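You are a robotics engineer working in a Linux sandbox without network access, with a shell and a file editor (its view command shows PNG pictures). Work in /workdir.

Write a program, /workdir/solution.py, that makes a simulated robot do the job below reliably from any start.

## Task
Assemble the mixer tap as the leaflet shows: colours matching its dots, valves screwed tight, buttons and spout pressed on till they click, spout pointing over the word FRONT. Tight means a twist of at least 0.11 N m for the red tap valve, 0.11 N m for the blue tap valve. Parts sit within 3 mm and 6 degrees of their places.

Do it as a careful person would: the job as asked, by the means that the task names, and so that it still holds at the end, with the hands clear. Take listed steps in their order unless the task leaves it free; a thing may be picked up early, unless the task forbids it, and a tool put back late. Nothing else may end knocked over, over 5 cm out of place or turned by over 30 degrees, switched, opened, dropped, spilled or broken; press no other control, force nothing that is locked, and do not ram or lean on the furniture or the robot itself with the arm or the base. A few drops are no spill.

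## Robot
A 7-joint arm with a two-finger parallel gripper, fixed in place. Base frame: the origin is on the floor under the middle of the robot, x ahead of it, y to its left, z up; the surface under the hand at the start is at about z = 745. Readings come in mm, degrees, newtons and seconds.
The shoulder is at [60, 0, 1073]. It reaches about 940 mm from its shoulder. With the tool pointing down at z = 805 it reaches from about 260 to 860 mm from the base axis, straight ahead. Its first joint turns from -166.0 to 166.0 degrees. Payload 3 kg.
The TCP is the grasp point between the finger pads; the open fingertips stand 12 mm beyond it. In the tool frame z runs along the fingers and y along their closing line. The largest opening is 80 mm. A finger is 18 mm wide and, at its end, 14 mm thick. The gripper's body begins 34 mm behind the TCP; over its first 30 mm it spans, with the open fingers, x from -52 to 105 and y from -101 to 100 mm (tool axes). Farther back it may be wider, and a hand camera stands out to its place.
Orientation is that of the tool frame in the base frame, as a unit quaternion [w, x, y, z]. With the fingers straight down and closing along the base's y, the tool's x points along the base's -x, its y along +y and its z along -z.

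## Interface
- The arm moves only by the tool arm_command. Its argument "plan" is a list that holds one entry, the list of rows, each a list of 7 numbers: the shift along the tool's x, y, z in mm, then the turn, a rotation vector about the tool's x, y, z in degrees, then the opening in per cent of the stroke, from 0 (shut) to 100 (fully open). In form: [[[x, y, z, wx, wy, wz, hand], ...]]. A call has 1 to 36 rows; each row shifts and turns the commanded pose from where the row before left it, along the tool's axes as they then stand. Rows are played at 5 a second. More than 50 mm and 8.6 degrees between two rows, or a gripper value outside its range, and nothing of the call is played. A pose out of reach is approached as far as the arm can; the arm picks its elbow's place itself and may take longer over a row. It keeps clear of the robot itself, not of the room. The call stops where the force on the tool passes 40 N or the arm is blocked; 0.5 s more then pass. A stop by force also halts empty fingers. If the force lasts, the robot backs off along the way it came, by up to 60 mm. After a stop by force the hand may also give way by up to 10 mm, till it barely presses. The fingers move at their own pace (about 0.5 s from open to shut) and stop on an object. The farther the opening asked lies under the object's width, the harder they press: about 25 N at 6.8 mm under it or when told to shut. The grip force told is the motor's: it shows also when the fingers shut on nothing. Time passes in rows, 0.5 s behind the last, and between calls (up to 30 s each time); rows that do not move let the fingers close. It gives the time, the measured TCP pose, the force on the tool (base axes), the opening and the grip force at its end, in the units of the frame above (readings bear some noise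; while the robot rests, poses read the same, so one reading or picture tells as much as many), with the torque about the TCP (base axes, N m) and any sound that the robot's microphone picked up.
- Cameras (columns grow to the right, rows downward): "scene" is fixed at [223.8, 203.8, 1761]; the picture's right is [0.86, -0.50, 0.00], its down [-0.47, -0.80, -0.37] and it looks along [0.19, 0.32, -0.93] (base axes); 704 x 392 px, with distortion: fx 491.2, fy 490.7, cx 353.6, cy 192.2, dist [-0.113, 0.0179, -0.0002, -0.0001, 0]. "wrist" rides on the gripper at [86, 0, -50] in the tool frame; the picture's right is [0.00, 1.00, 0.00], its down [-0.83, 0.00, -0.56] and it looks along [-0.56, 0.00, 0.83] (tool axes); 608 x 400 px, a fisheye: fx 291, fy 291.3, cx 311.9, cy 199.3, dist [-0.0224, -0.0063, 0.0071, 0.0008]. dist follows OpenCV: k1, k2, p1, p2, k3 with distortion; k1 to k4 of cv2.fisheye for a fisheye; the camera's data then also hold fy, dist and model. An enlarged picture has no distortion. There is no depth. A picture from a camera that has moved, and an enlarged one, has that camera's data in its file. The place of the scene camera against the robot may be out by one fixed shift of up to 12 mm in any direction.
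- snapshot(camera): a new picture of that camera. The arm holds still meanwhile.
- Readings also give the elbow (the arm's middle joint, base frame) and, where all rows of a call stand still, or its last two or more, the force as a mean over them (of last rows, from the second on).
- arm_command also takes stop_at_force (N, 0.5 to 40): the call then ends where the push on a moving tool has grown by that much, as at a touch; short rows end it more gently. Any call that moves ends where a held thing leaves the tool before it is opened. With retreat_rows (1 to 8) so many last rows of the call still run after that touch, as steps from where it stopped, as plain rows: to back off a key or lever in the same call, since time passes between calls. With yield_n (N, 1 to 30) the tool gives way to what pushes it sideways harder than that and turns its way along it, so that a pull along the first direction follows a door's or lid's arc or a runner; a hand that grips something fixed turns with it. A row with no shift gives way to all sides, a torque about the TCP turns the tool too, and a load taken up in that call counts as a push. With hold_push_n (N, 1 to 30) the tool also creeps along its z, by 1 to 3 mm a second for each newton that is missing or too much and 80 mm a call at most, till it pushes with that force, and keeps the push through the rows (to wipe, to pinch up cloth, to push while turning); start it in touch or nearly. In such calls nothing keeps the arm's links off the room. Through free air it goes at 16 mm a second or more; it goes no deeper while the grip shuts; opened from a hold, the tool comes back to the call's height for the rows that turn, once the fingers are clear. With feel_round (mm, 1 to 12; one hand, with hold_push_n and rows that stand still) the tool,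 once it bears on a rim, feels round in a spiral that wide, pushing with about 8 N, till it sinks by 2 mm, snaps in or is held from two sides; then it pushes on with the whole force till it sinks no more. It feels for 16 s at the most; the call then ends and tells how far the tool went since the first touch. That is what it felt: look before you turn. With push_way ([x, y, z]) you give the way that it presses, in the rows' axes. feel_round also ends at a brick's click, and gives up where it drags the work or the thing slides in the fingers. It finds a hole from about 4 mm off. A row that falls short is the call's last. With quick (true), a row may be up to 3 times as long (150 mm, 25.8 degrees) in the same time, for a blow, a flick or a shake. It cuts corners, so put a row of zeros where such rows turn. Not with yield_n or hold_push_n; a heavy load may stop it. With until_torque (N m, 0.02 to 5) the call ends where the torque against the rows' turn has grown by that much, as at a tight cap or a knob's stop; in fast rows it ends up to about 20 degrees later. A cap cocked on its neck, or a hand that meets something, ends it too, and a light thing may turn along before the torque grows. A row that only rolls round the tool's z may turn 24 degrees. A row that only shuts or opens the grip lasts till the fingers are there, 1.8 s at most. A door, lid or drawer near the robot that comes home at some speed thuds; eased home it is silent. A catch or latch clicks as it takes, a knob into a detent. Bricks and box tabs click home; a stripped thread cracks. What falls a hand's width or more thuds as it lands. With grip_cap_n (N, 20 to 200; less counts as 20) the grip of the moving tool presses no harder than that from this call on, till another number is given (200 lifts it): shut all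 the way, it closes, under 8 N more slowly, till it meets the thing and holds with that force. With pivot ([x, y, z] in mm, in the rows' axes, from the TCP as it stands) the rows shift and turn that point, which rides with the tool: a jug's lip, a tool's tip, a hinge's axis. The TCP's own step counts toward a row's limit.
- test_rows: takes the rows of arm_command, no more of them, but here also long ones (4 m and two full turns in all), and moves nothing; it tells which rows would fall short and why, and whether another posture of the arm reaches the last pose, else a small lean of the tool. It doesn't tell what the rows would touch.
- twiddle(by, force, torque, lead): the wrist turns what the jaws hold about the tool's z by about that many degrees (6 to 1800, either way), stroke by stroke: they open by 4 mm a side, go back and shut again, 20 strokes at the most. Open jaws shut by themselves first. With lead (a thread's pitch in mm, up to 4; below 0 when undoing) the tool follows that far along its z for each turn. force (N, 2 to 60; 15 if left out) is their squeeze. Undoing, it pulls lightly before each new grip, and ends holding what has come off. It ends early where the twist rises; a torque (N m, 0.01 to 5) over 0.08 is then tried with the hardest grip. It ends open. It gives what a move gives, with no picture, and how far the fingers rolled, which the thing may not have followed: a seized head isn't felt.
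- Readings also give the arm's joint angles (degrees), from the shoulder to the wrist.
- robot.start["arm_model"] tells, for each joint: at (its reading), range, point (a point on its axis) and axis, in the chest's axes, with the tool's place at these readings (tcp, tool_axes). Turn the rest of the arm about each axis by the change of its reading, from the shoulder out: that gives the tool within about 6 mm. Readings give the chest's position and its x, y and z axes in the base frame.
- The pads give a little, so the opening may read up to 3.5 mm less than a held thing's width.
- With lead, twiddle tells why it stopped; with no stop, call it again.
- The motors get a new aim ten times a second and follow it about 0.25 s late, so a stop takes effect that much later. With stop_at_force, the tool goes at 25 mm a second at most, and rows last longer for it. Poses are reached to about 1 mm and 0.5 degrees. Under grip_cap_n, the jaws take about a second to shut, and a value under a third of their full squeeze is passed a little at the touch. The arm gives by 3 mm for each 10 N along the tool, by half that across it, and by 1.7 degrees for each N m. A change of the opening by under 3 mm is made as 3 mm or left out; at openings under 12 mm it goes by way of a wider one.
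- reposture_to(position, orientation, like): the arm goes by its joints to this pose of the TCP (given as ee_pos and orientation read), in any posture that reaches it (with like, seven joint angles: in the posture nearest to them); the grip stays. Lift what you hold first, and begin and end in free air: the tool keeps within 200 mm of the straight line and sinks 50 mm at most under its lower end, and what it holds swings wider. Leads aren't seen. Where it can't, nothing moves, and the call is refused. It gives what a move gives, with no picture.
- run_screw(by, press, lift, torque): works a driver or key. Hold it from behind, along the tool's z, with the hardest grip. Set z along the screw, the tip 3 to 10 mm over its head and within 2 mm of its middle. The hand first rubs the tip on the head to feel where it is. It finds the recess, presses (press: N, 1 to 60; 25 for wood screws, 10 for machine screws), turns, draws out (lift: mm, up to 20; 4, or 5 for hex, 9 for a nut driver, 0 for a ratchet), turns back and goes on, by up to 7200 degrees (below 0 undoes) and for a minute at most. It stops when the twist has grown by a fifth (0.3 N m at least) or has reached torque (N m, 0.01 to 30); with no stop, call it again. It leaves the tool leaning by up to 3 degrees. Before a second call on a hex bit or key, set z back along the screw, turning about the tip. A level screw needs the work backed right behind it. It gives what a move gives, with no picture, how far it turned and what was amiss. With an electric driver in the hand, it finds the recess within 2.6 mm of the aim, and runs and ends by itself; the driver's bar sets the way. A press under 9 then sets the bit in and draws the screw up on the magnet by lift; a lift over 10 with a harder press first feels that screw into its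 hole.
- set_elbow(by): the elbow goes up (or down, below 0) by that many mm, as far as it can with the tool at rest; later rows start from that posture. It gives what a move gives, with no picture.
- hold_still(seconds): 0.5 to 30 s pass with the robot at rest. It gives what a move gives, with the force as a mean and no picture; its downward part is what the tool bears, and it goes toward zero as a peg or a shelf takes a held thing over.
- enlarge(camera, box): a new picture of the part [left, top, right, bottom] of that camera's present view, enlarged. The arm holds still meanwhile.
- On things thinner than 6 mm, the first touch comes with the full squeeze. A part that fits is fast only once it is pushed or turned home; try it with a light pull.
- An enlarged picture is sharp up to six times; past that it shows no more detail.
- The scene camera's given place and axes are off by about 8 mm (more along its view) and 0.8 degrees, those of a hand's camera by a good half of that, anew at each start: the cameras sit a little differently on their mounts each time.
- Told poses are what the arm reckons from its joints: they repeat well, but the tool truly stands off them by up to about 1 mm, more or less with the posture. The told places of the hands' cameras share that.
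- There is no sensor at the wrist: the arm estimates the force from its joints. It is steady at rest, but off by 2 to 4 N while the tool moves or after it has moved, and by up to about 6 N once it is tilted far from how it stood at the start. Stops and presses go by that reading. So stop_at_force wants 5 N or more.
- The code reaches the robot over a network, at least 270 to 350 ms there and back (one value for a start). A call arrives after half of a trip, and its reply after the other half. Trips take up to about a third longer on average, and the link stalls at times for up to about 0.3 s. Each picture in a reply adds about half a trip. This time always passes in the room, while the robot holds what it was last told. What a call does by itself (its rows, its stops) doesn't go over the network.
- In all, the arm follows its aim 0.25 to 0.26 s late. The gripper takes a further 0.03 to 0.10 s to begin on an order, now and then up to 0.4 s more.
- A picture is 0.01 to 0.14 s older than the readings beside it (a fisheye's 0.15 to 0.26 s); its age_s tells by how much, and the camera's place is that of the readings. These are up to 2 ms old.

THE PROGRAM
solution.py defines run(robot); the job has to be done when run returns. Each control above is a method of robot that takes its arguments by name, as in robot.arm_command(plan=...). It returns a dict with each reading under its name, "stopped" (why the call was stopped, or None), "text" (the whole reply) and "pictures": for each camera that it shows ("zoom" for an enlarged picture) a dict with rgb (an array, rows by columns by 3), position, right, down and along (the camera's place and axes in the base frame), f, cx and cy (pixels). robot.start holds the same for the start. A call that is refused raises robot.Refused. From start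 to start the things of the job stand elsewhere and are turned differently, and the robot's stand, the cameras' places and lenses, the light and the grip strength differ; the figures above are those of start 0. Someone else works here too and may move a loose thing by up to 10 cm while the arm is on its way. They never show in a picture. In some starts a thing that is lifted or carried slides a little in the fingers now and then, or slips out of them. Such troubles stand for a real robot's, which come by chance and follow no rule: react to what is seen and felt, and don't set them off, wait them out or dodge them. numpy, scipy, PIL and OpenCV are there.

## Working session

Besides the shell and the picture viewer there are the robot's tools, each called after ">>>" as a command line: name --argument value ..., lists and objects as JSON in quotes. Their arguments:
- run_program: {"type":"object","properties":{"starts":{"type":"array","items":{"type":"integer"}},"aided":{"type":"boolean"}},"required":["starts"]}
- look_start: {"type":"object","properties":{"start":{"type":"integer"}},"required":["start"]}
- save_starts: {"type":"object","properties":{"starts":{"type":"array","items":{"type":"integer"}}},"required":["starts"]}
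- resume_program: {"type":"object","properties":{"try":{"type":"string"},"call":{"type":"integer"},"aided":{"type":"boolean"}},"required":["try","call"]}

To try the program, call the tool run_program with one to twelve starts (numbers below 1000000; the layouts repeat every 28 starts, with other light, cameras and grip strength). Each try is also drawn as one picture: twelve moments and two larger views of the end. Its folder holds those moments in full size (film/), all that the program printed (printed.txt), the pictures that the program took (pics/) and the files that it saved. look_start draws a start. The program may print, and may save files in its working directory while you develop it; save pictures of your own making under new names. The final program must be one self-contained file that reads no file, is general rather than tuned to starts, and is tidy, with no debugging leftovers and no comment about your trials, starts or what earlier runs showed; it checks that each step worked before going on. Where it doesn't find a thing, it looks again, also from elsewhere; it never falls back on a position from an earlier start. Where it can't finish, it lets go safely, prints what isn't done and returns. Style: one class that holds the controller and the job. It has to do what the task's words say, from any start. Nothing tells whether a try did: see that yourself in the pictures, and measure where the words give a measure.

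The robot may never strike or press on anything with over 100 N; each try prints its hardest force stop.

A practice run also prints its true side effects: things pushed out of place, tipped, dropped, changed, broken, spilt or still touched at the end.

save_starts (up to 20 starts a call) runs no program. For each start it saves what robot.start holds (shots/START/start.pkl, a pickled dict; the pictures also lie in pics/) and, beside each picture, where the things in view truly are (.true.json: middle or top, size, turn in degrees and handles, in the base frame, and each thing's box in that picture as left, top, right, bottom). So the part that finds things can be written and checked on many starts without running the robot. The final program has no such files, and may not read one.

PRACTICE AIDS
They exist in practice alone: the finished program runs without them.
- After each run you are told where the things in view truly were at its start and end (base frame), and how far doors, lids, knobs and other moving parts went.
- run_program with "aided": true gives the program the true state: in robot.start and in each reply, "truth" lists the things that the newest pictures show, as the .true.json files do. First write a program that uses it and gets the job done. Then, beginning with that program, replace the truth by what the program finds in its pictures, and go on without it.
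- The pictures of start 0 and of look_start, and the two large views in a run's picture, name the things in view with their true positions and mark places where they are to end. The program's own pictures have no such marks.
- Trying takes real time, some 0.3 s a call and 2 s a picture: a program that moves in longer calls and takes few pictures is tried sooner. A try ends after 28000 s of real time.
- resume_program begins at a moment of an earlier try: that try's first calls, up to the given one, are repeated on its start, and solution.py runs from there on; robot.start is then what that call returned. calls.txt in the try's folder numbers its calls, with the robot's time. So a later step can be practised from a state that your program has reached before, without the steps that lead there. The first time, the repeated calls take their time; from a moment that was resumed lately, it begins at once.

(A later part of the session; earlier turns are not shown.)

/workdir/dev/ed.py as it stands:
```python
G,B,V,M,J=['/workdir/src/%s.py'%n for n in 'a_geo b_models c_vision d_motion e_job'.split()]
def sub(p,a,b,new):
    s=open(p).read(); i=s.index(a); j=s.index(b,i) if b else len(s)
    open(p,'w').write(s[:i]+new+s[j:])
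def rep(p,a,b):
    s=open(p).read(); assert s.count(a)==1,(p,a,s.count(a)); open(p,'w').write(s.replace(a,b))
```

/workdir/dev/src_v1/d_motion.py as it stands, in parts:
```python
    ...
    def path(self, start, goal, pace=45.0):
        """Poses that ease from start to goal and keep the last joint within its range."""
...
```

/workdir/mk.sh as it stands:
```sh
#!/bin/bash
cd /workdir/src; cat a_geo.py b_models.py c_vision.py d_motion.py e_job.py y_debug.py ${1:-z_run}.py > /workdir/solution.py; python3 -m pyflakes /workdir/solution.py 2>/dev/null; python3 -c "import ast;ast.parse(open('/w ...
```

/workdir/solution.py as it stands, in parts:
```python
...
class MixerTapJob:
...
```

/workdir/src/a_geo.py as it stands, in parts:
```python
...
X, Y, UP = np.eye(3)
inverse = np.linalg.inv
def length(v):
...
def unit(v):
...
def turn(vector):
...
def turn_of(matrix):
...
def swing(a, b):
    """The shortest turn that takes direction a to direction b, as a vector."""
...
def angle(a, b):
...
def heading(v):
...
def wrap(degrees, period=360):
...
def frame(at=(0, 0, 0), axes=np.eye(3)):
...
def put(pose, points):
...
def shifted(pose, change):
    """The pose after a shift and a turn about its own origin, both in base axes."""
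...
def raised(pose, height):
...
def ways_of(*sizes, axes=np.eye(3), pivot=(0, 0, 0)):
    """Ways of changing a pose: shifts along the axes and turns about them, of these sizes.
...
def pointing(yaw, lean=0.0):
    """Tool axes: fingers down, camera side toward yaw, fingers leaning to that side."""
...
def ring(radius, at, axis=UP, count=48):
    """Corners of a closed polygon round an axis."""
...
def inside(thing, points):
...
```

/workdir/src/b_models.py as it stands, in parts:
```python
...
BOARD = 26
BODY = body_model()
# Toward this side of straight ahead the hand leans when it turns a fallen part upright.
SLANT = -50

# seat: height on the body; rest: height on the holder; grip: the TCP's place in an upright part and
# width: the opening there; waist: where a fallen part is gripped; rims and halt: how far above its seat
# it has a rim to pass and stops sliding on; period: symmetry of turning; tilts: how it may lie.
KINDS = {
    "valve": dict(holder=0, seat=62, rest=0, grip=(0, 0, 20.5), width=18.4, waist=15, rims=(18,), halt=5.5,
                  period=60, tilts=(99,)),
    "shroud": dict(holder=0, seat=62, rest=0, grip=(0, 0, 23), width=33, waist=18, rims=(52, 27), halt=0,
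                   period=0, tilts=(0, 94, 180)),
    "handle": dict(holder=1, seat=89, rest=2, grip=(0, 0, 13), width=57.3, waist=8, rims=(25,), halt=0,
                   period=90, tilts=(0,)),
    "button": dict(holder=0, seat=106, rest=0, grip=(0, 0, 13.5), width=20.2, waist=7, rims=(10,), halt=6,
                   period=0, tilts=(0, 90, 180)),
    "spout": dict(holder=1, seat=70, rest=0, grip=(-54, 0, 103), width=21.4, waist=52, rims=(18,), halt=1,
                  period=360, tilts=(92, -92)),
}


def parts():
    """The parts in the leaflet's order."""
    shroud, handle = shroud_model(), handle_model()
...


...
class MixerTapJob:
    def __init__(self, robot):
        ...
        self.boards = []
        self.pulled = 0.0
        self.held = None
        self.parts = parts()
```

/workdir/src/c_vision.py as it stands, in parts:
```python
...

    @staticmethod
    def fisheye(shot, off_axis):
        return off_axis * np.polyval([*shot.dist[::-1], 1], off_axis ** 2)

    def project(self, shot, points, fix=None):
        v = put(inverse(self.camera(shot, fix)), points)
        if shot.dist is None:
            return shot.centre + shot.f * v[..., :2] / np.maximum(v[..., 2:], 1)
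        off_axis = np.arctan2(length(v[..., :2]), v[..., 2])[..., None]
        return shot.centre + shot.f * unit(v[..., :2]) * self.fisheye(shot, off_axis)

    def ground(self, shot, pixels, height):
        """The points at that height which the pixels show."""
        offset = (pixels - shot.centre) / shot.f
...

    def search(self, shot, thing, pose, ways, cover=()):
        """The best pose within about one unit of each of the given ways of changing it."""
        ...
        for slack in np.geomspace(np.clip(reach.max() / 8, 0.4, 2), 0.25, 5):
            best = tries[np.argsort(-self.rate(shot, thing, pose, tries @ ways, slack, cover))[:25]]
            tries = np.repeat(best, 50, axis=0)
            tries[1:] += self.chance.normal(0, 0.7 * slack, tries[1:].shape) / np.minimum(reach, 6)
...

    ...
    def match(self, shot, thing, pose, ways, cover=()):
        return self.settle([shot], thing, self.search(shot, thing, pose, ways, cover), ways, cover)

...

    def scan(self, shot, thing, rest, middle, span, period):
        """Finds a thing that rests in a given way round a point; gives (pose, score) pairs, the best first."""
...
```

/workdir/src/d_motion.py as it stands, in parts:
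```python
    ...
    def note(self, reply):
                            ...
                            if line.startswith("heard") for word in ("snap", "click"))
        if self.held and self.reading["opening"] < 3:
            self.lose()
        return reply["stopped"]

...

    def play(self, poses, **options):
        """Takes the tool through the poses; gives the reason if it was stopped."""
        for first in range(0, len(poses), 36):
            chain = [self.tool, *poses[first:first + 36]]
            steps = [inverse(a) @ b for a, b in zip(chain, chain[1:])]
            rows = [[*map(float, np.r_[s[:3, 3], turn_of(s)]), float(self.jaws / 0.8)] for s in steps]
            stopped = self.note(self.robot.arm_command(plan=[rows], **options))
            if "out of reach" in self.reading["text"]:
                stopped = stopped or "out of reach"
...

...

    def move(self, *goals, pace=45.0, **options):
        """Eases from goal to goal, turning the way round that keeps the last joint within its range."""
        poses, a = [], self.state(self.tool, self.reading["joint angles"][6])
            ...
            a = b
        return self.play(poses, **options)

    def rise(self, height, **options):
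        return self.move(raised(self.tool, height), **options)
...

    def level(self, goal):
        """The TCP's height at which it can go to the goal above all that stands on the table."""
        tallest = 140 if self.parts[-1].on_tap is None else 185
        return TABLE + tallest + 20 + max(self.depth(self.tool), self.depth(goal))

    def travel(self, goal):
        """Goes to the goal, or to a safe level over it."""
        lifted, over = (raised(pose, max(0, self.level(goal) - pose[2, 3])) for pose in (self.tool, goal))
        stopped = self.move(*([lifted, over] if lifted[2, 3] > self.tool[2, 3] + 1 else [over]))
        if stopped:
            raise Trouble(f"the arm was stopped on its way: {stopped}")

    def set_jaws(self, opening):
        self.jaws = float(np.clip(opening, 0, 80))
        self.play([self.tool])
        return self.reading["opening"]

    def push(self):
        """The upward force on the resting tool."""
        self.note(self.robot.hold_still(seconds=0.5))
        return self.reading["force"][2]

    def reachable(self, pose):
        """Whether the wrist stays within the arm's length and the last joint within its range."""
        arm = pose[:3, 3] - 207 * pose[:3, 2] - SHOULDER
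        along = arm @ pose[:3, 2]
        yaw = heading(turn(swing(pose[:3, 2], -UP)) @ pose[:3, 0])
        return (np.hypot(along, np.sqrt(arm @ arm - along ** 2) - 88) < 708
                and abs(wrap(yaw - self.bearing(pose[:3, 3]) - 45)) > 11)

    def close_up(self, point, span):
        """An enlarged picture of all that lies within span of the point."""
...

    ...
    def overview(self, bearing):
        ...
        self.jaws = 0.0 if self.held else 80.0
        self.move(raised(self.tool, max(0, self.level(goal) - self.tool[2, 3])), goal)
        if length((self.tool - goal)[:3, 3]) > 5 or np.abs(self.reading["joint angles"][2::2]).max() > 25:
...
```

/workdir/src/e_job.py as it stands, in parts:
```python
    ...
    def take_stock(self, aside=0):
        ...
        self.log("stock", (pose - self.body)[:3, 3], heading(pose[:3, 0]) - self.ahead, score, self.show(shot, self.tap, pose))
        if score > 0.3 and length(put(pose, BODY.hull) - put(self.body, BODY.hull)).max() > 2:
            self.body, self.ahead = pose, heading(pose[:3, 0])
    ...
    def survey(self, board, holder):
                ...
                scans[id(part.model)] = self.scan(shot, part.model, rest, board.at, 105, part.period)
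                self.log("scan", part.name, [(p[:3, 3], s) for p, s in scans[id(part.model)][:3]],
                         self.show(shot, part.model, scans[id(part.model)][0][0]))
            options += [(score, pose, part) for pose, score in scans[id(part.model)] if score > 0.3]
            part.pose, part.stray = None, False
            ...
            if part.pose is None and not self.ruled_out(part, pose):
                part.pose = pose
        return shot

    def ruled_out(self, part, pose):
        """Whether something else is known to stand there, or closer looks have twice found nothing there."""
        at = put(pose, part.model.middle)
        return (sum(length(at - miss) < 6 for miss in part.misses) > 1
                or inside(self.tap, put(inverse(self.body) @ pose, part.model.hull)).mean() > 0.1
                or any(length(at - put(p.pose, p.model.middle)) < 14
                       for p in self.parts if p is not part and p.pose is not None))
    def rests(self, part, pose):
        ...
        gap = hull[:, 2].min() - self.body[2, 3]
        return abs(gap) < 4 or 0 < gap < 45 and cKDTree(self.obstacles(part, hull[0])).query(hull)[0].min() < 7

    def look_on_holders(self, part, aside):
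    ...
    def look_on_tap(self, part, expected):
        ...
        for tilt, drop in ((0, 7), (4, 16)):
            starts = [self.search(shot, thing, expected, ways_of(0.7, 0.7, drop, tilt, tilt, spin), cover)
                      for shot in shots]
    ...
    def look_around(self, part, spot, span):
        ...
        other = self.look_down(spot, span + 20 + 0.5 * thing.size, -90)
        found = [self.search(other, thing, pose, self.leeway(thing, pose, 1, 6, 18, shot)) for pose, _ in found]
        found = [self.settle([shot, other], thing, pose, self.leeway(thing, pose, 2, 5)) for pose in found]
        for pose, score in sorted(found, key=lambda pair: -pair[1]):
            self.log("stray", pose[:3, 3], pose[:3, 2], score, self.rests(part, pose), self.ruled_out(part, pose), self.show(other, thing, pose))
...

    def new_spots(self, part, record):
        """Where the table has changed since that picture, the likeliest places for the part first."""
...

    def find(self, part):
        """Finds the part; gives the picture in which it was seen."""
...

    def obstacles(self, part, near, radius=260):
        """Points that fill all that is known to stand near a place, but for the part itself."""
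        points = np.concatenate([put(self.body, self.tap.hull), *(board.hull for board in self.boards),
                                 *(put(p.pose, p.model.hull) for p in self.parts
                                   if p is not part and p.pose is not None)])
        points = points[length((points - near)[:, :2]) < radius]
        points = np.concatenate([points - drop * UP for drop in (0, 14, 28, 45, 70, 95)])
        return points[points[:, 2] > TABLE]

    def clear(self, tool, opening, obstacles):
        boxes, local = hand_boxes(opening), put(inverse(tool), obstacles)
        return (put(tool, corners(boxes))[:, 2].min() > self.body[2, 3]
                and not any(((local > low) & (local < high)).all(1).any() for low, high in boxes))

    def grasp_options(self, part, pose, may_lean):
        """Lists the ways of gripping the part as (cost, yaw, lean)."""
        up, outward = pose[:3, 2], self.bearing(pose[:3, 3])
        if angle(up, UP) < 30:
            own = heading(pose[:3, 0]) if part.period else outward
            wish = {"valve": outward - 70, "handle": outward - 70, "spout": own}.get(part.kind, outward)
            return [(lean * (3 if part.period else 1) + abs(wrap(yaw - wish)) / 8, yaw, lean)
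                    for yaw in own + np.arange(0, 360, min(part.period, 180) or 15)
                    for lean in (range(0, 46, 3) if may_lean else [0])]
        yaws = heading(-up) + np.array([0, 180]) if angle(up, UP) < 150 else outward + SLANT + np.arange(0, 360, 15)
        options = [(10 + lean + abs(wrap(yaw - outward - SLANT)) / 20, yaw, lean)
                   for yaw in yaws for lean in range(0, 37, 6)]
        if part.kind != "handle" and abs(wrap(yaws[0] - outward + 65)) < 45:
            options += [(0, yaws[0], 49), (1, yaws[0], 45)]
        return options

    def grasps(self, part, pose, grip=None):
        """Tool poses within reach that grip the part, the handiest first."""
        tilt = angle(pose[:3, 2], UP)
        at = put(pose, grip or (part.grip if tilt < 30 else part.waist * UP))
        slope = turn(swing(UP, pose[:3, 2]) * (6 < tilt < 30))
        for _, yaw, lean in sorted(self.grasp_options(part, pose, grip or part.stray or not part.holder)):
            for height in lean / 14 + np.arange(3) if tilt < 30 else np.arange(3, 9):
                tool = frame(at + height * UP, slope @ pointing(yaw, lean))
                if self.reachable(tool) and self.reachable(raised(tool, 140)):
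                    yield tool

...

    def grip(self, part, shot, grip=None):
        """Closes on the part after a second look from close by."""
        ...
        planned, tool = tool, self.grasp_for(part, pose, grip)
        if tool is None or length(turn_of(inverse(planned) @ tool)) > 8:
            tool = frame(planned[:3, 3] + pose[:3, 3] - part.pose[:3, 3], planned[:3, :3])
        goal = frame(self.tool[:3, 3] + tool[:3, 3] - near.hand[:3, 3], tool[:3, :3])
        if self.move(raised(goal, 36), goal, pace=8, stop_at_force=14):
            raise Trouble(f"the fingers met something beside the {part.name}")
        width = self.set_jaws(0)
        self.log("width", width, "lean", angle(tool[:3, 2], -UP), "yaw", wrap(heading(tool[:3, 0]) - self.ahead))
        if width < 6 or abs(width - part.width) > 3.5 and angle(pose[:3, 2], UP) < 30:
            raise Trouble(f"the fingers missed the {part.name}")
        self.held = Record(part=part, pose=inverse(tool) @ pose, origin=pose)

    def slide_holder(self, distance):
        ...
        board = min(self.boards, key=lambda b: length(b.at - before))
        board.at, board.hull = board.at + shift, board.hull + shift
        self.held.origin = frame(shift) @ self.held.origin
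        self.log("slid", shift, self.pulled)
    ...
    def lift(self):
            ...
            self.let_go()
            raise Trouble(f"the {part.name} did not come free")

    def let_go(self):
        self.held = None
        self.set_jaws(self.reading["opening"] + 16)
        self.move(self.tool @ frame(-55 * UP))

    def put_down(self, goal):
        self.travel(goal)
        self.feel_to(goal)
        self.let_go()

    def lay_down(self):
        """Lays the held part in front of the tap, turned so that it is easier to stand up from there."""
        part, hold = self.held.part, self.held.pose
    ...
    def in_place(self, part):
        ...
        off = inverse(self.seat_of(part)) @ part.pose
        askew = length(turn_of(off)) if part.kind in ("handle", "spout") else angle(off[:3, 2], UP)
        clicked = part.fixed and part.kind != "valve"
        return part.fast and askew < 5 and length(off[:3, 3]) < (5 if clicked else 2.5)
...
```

View /workdir/pics/m1.png

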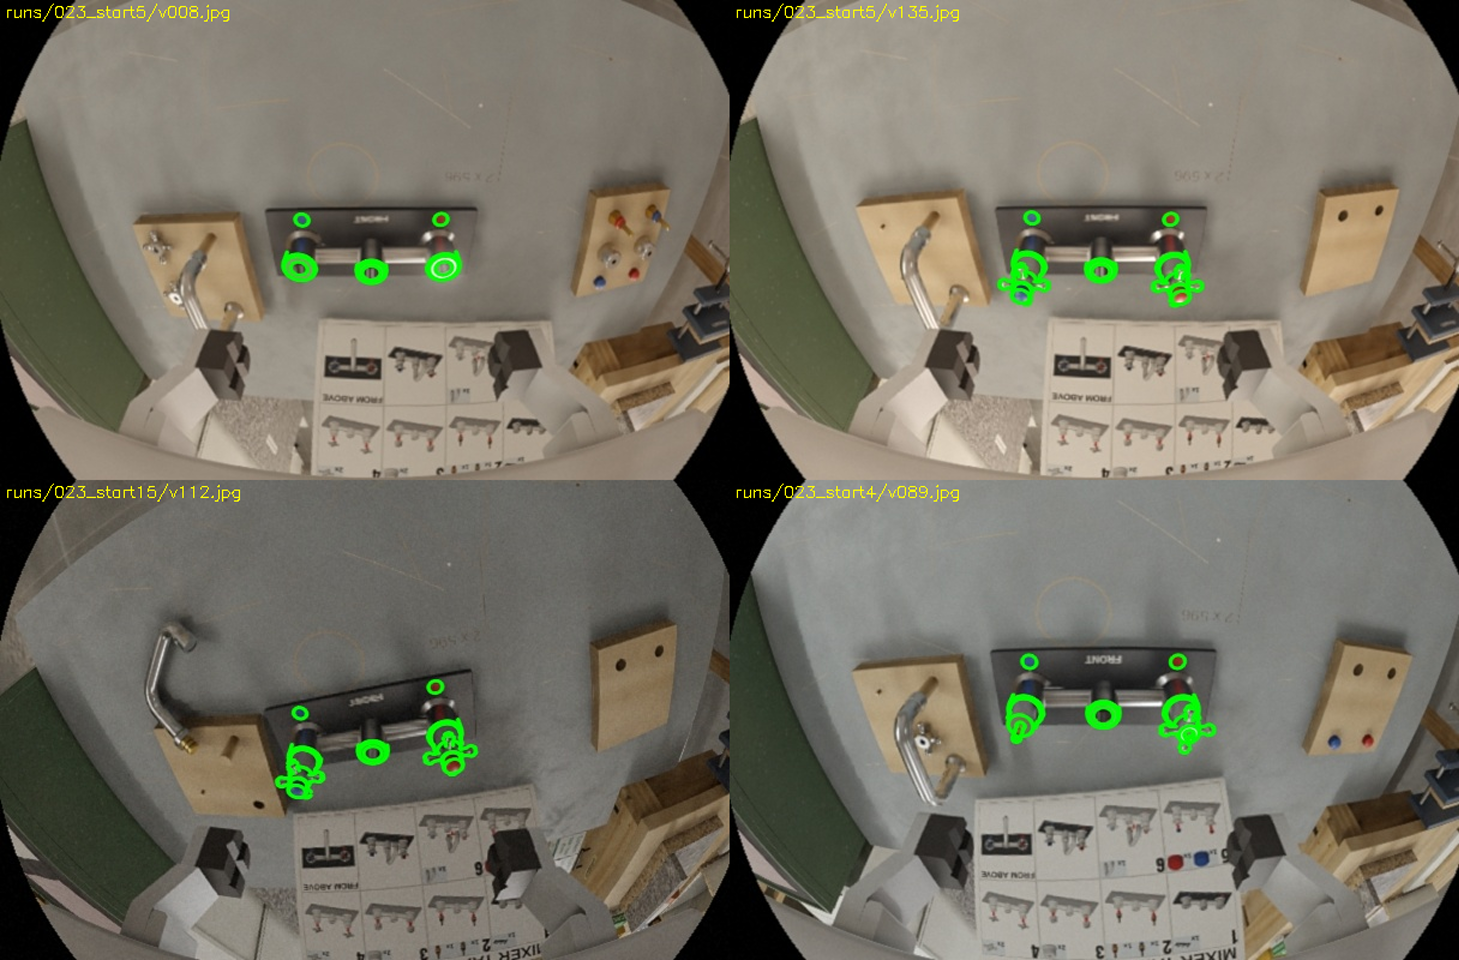

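```bash
cd /workdir; cp -r src dev/src_v2a; cat > /tmp/e.py <<'E'
exec(open('/workdir/dev/ed.py').read())
# ---- models
sub(B,"# seat: height on the body;","def parts():",'''# seat: height on the body; rest: height on the holder; grip: the TCP's place in an upright part and
# width: the opening there; holds: places and directions of the stretches where a fallen part is gripped,
# first the one to stand it up by; rims and halt: how far above its seat it has a rim to pass and stops
# sliding on; period: symmetry of turning; tilts: how it may lie.
KINDS = {
    "valve": dict(holder=0, seat=62, rest=0, grip=(0, 0, 20.5), width=18.4, rims=(18,), halt=5.5, period=60,
                  tilts=(99,), holds=((15 * UP, UP), (42 * UP, UP), (-8 * UP, UP))),
    "shroud": dict(holder=0, seat=62, rest=0, grip=(0, 0, 23), width=33, rims=(52, 27), halt=0, period=0,
                   tilts=(0, 94, 180), holds=((18 * UP, UP),)),
    "handle": dict(holder=1, seat=89, rest=2, grip=(0, 0, 13), width=57.3, rims=(25,), halt=0, period=90,
                   tilts=(0,), holds=((8 * UP, X), (8 * UP, Y))),
    "button": dict(holder=0, seat=106, rest=0, grip=(0, 0, 13.5), width=20.2, rims=(10,), halt=6, period=0,
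                   tilts=(0, 90, 180), holds=((7 * UP, UP),)),
    "spout": dict(holder=1, seat=70, rest=0, grip=(-54, 0, 103), width=21.4, rims=(18,), halt=1, period=360,
                  tilts=(92, -92), holds=((48 * UP, UP), ((-54, 0, 100), X), ((-95, 0, 100), X))),
}


''')
rep(B,'''BODY = body_model()
''','''BODY = body_model()
# The room behind the body that is left to the leaflet.
BACKDROP = np.array([(150 + 0.7 * z, y, z) for y in range(-160, 340, 15) for z in range(10, 270, 15)])
''')
rep(B,'''        self.pulled = 0.0
''','''        self.post = np.zeros((0, 3))
        self.pulled = 0.0
''')
# ---- vision
rep(V,"def search(self, shot, thing, pose, ways, cover=()):","def search(self, shots, thing, pose, ways, cover=()):")
rep(V,'''            best = tries[np.argsort(-self.rate(shot, thing, pose, tries @ ways, slack, cover))[:25]]
''','''            score = sum(self.rate(shot, thing, pose, tries @ ways, slack, cover) for shot in shots)
            best = tries[np.argsort(-score)[:25]]
''')
rep(V,"self.search(shot, thing, pose, ways, cover), ways, cover)","self.search([shot], thing, pose, ways, cover), ways, cover)")
sub(V,"    def scan(self",None,'''    def in_tap(self, thing, pose):
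        """Whether the thing would overlap the tap at that pose."""
        return inside(self.tap, put(inverse(self.body) @ pose, thing.hull[::3])).mean() > 0.1

    def distinct(self, thing, rated, count, apart):
        """The best of the (score, pose) pairs that are unlike each other and clear of the tap."""
        picked = []
        for _, pose in sorted(rated, key=lambda pair: -pair[0]):
            if len(picked) < count and all(
                    length(pose[:3, 3] - p[:3, 3]) > apart or length(turn_of(inverse(p) @ pose)) > 3 * apart
                    for p in picked) and not self.in_tap(thing, pose):
                picked.append(pose)
        return picked

    def scan(self, shot, thing, rest, middle, span, period):
        """Finds a thing that rests in a given way round a point; gives (pose, score) pairs, the best first."""
        step = max(2.5, thing.size / 45)
        yaws = np.arange(0, max(period, 1), min(15, np.degrees(3.5 * step / thing.size)))
        tiles = max(1, round(span / max(40, thing.size / 4.5)))

        def peaks(pose, reach, count):
            across = np.arange(-reach, reach + 0.1, min(step, reach / 3))
            changes = np.array([[x, y, 0, 0, 0, 0] for x in across for y in across])
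            score = self.rate(shot, thing, pose, changes, 0.7 * step, most=70, share=0.4)
            for _ in range(count):
                yield score.max(), shifted(pose, changes[score.argmax()])
                score[length(changes - changes[score.argmax()]) < 20] = 0

        rough, found = [], []
        for i, j in np.ndindex(tiles, tiles):
            tile = middle + span * ((2 * np.array([i, j, 0]) + 1) / tiles - 1) * [1, 1, 0]
            for yaw in yaws:
                rough += peaks(frame(tile, turn(yaw * UP)) @ rest, span / tiles, 2)
        finer = [next(peaks(pose, 1.5 * step, 1)) for pose in self.distinct(thing, rough, int(thing.size / 2), step)]
        for pose in self.distinct(thing, finer, 6, 3 * step):
            ways = ways_of(2 * step, 2 * step, 0, 0, 0, period and min(15, np.degrees(4 * step / thing.size)),
                           pivot=pose[:3, :3] @ thing.middle)
            pose, score = self.match(shot, thing, pose, ways)
            found.append((pose, score * min(1, self.contour(shot, thing, pose).share / 0.7)))
        return sorted(found, key=lambda pair: -pair[1])

    def pin_down(self, shots, thing, pose):
        """Climbs from a rough pose of a thing that may lie anyhow to the best one for two pictures."""
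        start = self.search(shots[1:], thing, pose, self.leeway(thing, pose, 1, 6, 18, shots[0]))
        pose, score = self.settle(shots, thing, start, self.leeway(thing, start, 2, 5))
        for _ in range(6 if score > 0.2 else 0):
            start = self.search(shots, thing, pose, self.leeway(thing, pose, 2, 16, 6, shots[0]))
            other, better = self.settle(shots, thing, start, self.leeway(thing, start, 2, 5))
            if better < score + 0.01:
                break
            pose, score = other, better
        return pose, score
''')
# ---- motion
rep(M,'''        if self.held and self.reading["opening"] < 3:
''','''        if self.held and (self.reading["opening"] < self.held.width / 2 or "left the tool" in reply["text"]):
''')
rep(M,'''    def play(self, poses, **options):
        """Takes the tool through the poses; gives the reason if it was stopped."""
        for first in range(0, len(poses), 36):
            chain = [self.tool, *poses[first:first + 36]]
            steps = [inverse(a) @ b for a, b in zip(chain, chain[1:])]
            rows = [[*map(float, np.r_[s[:3, 3], turn_of(s)]), float(self.jaws / 0.8)] for s in steps]
            stopped = self.note(self.robot.arm_command(plan=[rows], **options))
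''','''    def rows(self, poses):
        steps = [inverse(a) @ b for a, b in zip([self.tool, *poses], poses)]
        return [[*map(float, np.r_[s[:3, 3], turn_of(s)]), float(self.jaws / 0.8)] for s in steps]

    def play(self, poses, **options):
        """Takes the tool through the poses; gives the reason if it was stopped."""
        for first in range(0, len(poses), 36):
            chain = poses[first:first + 36]
            stopped = self.note(self.robot.arm_command(plan=[self.rows(chain)], **options))
''')
rep(M,'''    def move(self, *goals, pace=45.0, **options):
''','''    def path(self, goals, pace=45.0):
''')
rep(M,'''        return self.play(poses, **options)

    def rise''','''        return poses

    def move(self, *goals, pace=45.0, **options):
        return self.play(self.path(goals, min(pace, 30) if self.held else pace), **options)

    def rise''')
sub(M,"    def level(self, goal):","    def set_jaws",'''    def level(self, goal):
        """The TCP's height at which it can go to the goal above all that stands on the table."""
        tallest = 140 if self.parts[-1].on_tap is None else 185
        return TABLE + tallest + 20 + max(map(self.depth, self.path([self.tool, goal])))

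    def aloft(self, pose, level):
        """The pose lifted to that level, and drawn toward the shoulder as far as the arm needs it."""
        pose = raised(pose, max(0, level - pose[2, 3]))
        inward = unit((SHOULDER - pose[:3, 3]) * [1, 1, 0])
        return next((p for p in (frame(d * inward) @ pose for d in range(0, 200, 4)) if self.spans(p)), pose)

    def route(self, goal):
        """The poses by which the tool goes to the goal, or to a safe level over it."""
        lifted, over = (self.aloft(pose, self.level(goal)) for pose in (self.tool, goal))
        return [lifted, over] if lifted[2, 3] > self.tool[2, 3] + 1 else [over]

    def travel(self, goal):
        stopped = self.move(*self.route(goal))
        if stopped:
            raise Trouble(f"the arm was stopped on its way: {stopped}")

    def can_go(self, goal):
        """Asks the robot whether its joints allow the whole way to the goal."""
        poses = self.path([*self.route(goal), goal])
        reply = self.robot.test_rows(plan=[self.rows(poses[::-1][::len(poses) // 36 + 1][::-1])])
        self.log("test", reply["text"][:110])
        return "would fall short" not in reply

''')
sub(M,"    def reachable(self, pose):","    def close_up",'''    @staticmethod
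    def spans(pose):
        """Whether the wrist stays within the arm's length."""
        arm = pose[:3, 3] - 207 * pose[:3, 2] - SHOULDER
        along = arm @ pose[:3, 2]
        return np.hypot(along, np.sqrt(arm @ arm - along ** 2) - 88) < 708

    def reachable(self, pose):
        """Whether the arm is long enough and the last joint stays within its range."""
        yaw = heading(turn(swing(pose[:3, 2], -UP)) @ pose[:3, 0])
        return self.spans(pose) and abs(wrap(yaw - self.bearing(pose[:3, 3]) - 45)) > 11

''')
rep(M,"self.move(raised(self.tool, max(0, self.level(goal) - self.tool[2, 3])), goal)","self.move(self.aloft(self.tool, self.level(goal)), goal)")
# ---- job
rep(J,"put(self.body, BODY.hull)).max() > 2:","put(self.body, BODY.hull)).max() > 5:")
rep(J,'''                self.log("scan", part.name, [(p[:3, 3], s) for p, s in scans[id(part.model)][:3]],
                         self.show(shot, part.model, scans[id(part.model)][0][0]))
''','''                self.log("scan", part.name, [(p[:3, 3], s) for p, s in scans[id(part.model)][:3]],
                         [self.show(shot, part.model, p) for p, s in scans[id(part.model)][:1]])
''')
rep(J,'''                part.pose = pose
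        return shot
''','''                part.pose = pose
                if part.kind == "spout":
                    self.post = put(pose, ring(7, (-135, 0, 47), count=8))
        return shot
''')
rep(J,'''                or inside(self.tap, put(inverse(self.body) @ pose, part.model.hull)).mean() > 0.1
''','''                or self.in_tap(part.model, pose)
''')
rep(J,'''        return abs(gap) < 4 or 0 < gap < 45 and cKDTree(self.obstacles(part, hull[0])).query(hull)[0].min() < 7
''','''        foot = hull[hull[:, 2] < hull[:, 2].min() + 3]
        return abs(gap) < 4 or 0 < gap < 70 and cKDTree(self.obstacles(part, hull[0])).query(foot)[0].min() < 7
''')
rep(J,"starts = [self.search(shot, thing, expected,","starts = [self.search([shot], thing, expected,")
rep(J,'''        found = [self.search(other, thing, pose, self.leeway(thing, pose, 1, 6, 18, shot)) for pose, _ in found]
        found = [self.settle([shot, other], thing, pose, self.leeway(thing, pose, 2, 5)) for pose in found]
''','''        found = [self.pin_down([shot, other], thing, pose) for pose, _ in found]
''')
sub(J,"    def new_spots(self","    def find(self",'''    def new_spots(self, part, record, least):
        """Where the table has changed since that picture, the likeliest places for the part first."""
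        changes = [change for change in self.changes(record, self.take_stock()) if change[0] > least]
        known = cKDTree(self.obstacles(part, self.body[:3, 3], 900)[:, :2])
        lead = self.body[:3, 3] if part.lead is None else part.lead
        changes.sort(key=lambda change: length(change[1] - lead) / 150 - np.log(change[0])
                     + 1.5 * (known.query(change[1][:2])[0] < 12))
        self.log("changes", [(100 * h, s) for h, s in changes[:8]])
        return [spot for _, spot in changes[:6]]

    def looks(self, part):
        """The places to look for the part, the likeliest first, as (method, arguments...)."""
        near = 20 + 0.3 * part.model.size
        if part.on_tap is not None:
            yield self.look_on_tap, part.on_tap
        elif part.lead is None:
            yield self.look_on_holders, None
        elif part.lead[2] < TABLE + 50:
            yield self.look_around, np.r_[part.lead[:2], TABLE + 8], near
        for record, least, aside in ((-1, 0.06, 0), (-1, 0, 20), (0, 0.03, -20), (-1, 0, 10)):
            spots = self.new_spots(part, self.records[record], least)
            if part.on_tap is not None:
                yield self.look_on_tap, raised(self.seat_of(part), 4)
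            for spot in spots:
                yield self.look_around, spot, near
            yield self.look_on_holders, aside
            if aside < 0:
                for x, y in np.ndindex(3, 5):
                    yield self.look_around, put(self.body, [(20, -160, 170)[x], (200, -200, 0, 400, -400)[y], 8]), 110

''')
sub(J,"    def obstacles(self","    def grip(self",'''    def obstacles(self, part, near, radius=260):
        """Points that fill all that is known to stand near a place, but for the part itself."""
        points = np.concatenate([put(self.body, self.tap.hull), self.post, *(board.hull for board in self.boards),
                                 *(put(p.pose, p.model.hull) for p in self.parts
                                   if p is not part and p.pose is not None)])
        points = np.concatenate([put(self.body, BACKDROP)] + [points - drop * UP for drop in (0, 14, 28, 45, 70, 95)])
        return points[(points[:, 2] > TABLE) & (length((points - near)[:, :2]) < radius)]

    def clear(self, tool, opening, obstacles):
        """Whether the hand is clear of the table and of the obstacles at that pose."""
        boxes = hand_boxes(opening)
        if put(tool, corners(boxes))[:, 2].min() < self.body[2, 3] + 1:
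            return False
        local = put(inverse(tool), obstacles)
        local = local[(local[:, 2] < 13) & (np.abs(local[:, :2]) < 108).all(1)]
        return not any(((local > low) & (local < high)).all(1).any() for low, high in boxes)

    def upright_grasps(self, part, pose, grip):
        """The ways of gripping a part that stands, as (cost, place, tool axes)."""
        up, outward = pose[:3, 2], self.bearing(pose[:3, 3])
        own = heading(pose[:3, 0]) if part.period else outward
        wish = {"valve": outward - 70, "handle": outward - 70, "spout": own}.get(part.kind, outward)
        slope = turn(swing(UP, up) * (angle(up, UP) > 6))
        for yaw in own + np.arange(0, 360, min(part.period, 180) or 15):
            for lean in range(-30 if part.stray else 0, 46 if grip or part.stray or not part.holder else 1, 3):
                cost = max(lean, -2 * lean) * (3 if part.period else 1) + abs(wrap(yaw - wish)) / 8
                yield cost, put(pose, grip or part.grip) + abs(lean) / 14 * UP, slope @ pointing(yaw, lean)

    def fallen_grasps(self, part, pose):
        """The ways of gripping a part that does not stand; those that serve to stand it up cost least."""
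        handy = self.bearing(pose[:3, 3]) + SLANT
        for rank, (place, along) in enumerate(part.holds):
            along = pose[:3, :3] @ along
            level = abs(along[2]) < 0.9
            for yaw in heading(along) + np.arange(0, 360, 180 if level else 20):
                for lean, cant in ((a, b) for a in (49, 44, 38, 30, 20, 10, 0, -10, -20) for b in (0, 15, -15, 30, -30)):
                    axes = turn(cant * along if level else 0 * UP) @ pointing(yaw, lean)
                    gain = angle(pose[:3, 2], UP) - angle(pose[:3, 2], -axes[:, 2])
                    cost = 49 - gain if gain > 35 and not rank else 100 + 20 * rank + abs(lean)
                    yield cost + abs(cant) + abs(wrap(yaw - handy)) / 30, put(pose, place), axes

    def grasps(self, part, pose, grip=None):
        """Tool poses within reach that grip the part, the handiest first, each at several heights."""
        stands = angle(pose[:3, 2], UP) < 30
        options = self.upright_grasps(part, pose, grip) if stands else self.fallen_grasps(part, pose)
        for _, place, axes in sorted(options, key=lambda option: option[0]):
            tool = frame(place, axes)
            if self.reachable(tool) and self.reachable(raised(tool, 55 if part.stray else 140)):
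                yield [raised(tool, height) for height in (range(3) if stands else range(0, 9, 2))]

    def grasp_for(self, part, pose, grip=None):
        """The handiest grasp that is clear of all else, or None."""
        obstacles = self.obstacles(part, pose[:3, 3], 320)
        if angle(pose[:3, 2], UP) > 30:
            obstacles = np.r_[obstacles, put(pose, part.model.hull)]
        for tools in self.grasps(part, pose, grip):
            tool = next((t for t in tools if self.clear(t, part.width + 14, obstacles)), None)
            if tool is not None and (not part.stray or self.can_go(tool)):
                return tool
        return None

''')
rep(J,'''        if tool is None or length(turn_of(inverse(planned) @ tool)) > 8:
            tool = frame(planned[:3, 3] + pose[:3, 3] - part.pose[:3, 3], planned[:3, :3])
''','''        if tool is None or length(turn_of(inverse(planned) @ tool)) > 8 or length((tool - planned)[:3, 3]) > 12:
            tool = frame(put(pose @ inverse(part.pose), planned[:3, 3]), planned[:3, :3])
''')
rep(J,'''        if self.move(raised(goal, 36), goal, pace=8, stop_at_force=14):
            raise Trouble(f"the fingers met something beside the {part.name}")
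''','''        if self.move(raised(goal, 36), goal, pace=8, stop_at_force=14):
            if length((self.tool - goal)[:3, 3]) > 4 or not part.stray:
                raise Trouble(f"the fingers met something beside the {part.name}")
            self.rise(2)
            tool = frame((self.tool - goal)[:3, 3]) @ tool
''')
rep(J,"origin=pose)\n","origin=pose, width=width)\n")
rep(J,"        board.at, board.hull = board.at + shift, board.hull + shift\n","        board.at, board.hull, self.post = board.at + shift, board.hull + shift, self.post + shift\n")
rep(J,'''            raise Trouble(f"the {part.name} did not come free")
''','''            raise Trouble(f"the {part.name} did not come free")
        if part.stray and part.on_tap is None:
            self.feel_to(frame(self.way_out()) @ self.tool)

    def way_out(self):
        """The least shift that takes the held part out from under all that hangs over it."""
        part = self.held.part
        hull = put(self.tool @ self.held.pose, part.model.hull)
        obstacles = self.obstacles(part, hull[0])
        over = cKDTree(obstacles[obstacles[:, 2] > hull[:, 2].min(), :2])
        shifts = (turn(yaw * UP) @ X * far for far in range(0, 70, 8) for yaw in range(0, 360, 30))
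        return next((shift for shift in shifts if over.query((hull + shift)[:, :2])[0].min() > 6
                     and self.clear(frame(shift) @ self.tool, self.held.width, obstacles)), 0 * UP)
''')
rep(J,'''        askew = length(turn_of(off)) if part.kind in ("handle", "spout") else angle(off[:3, 2], UP)
''','''        spin = wrap(heading(off[:3, 0]), part.period) if part.kind in ("handle", "spout") else 0
        askew = np.hypot(spin, angle(off[:3, 2], UP))
''')
E
python3 /tmp/e.py; ./mk.sh z_dbg; python3 dev/lint.py; grep -n "waist" src/*.py
cat > /tmp/a.py <<'E'
exec(open('/workdir/src/t.py').read())
th=PT['spout'].model
for n in (136,145,164,167,99):
    s,p=lr('023_start5',n)
    t=time.time(); f=v.scan(s,th,frame(np.r_[-th.middle[:2],0]),np.array([724,292,772.46]),105,360); print([(q[:2,3].round(1).tolist(),round(float(x),2)) for q,x in f[:3]],time.time()-t)
E
python3 /tmp/a.py
```

```text
unknown self. set()
unused methods set()
unused attrs set()
undefined set()
unused top set()
long lines [1023, 1390, 1394, 1409]
[([746.3, 373.9], 0.53), ([746.3, 373.9], 0.53), ([647.7, 275.0], 0.41)] 17.330812454223633
[([746.4, 373.4], 0.44), ([647.9, 275.7], 0.3), ([742.3, 378.6], 0.29)] 18.056775331497192
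[([746.7, 373.7], 0.51), ([746.6, 373.8], 0.51), ([647.4, 281.3], 0.42)] 17.480878829956055
[([746.2, 373.9], 0.5), ([648.2, 275.1], 0.31), ([746.1, 373.8], 0.27)] 17.163227796554565
[([746.3, 373.9], 0.52), ([647.7, 274.6], 0.29), ([797.0, 284.7], 0.24)] 17.49785280227661
```

```bash
cd /workdir; cat > src/z_drop.py <<'E'


SCENES = SCENARIO


class Spy:
    def __init__(self, robot):
        import zlib
        self.inner, self.start, self.Refused, self.truth = robot, robot.start, robot.Refused, None
        self.rng = np.random.default_rng(zlib.crc32(np.ascontiguousarray(robot.start["pictures"]["wrist"]["rgb"]).tobytes()))
        self.armed = False

    def __getattr__(self, name):
        def call(**k):
            job = self.job
            if name == "arm_command" and self.armed and job.held and len(k) == 1 and len(k["plan"][0]) > 7:
                self.armed = False
                rows = k["plan"][0]
                cut = int(self.rng.integers(0, len(rows)))
                wide = min(100.0, (job.held.width + 12) / 0.8)
                r = self.inner.arm_command(plan=[rows[:cut] + [q[:6] + [wide] for q in rows[cut:cut + 2]]])
                r = self.inner.arm_command(plan=[[[0.0] * 7]])
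                r["stopped"] = "the held thing left the tool"
                job.log("DROP", job.held.part.name, cut, len(rows), r["ee_pos"])
                return r
            r = getattr(self.inner, name)(**k)
            if r.get("pictures") and "truth" in r:
                self.truth = r["truth"]
            for line in r.get("text", "").splitlines():
                if line.startswith(("heard", "out of reach")) or (line.startswith("stopped") and "as much as was asked" not in line):
                    print("       !!", r.get("t"), name, line[:130], r.get("ee_pos"), r.get("force"), r.get("opening"), file=open("log.txt", "a"))
            return r
        return call


def run(robot):
    spy = Spy(robot)
    job = spy.job = MixerTapJob(spy)
    only, chance, times = SCENES[int(spy.rng.integers(len(SCENES)))]
    job.log("SCENARIO", only, chance, times)
    if only:
        job.parts = [p for p in job.parts if p.kind in only]
    quota = {p.name: times * (spy.rng.random() < chance) for p in job.parts}
    mount, spots = job.mount, job.new_spots

    def mount_and_drop():
        part = job.held.part
        if quota[part.name] > 0 and part.on_tap is None:
            quota[part.name] -= 1
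            spy.armed = True
        try:
            mount()
        finally:
            spy.armed = False

    def spots_and_truth(part, *a):
        found = spots(part, *a)
        job.log("truth", [(t["centre"], t["yaw"], t["tilt"]) for t in spy.truth or [] if t["name"].endswith(part.kind)])
        return found

    job.mount, job.new_spots = mount_and_drop, spots_and_truth
    job.run()
E
cat > drop.sh <<'E'
#!/bin/bash
cd /workdir; ./mk.sh z_drop; python3 - "$1" <<'P'
import sys
s=open('/workdir/solution.py').read().replace("SCENES = SCENARIO","SCENES = "+sys.argv[1]); open('/workdir/solution.py','w').write(s)
P
E
chmod +x drop.sh
python3 - <<'E'
exec(open('/workdir/dev/ed.py').read())
rep(M,'''        tallest = 140 if self.parts[-1].on_tap is None else 185
''','''        tallest = 185 if any(p.kind == "spout" and p.on_tap is not None for p in self.parts) else 140
''')
E
./drop.sh '[(("spout",),1,1),(("valve",),1,1),(("valve","shroud","handle","button"),0.8,1)]'
```

```text
(no output)
```

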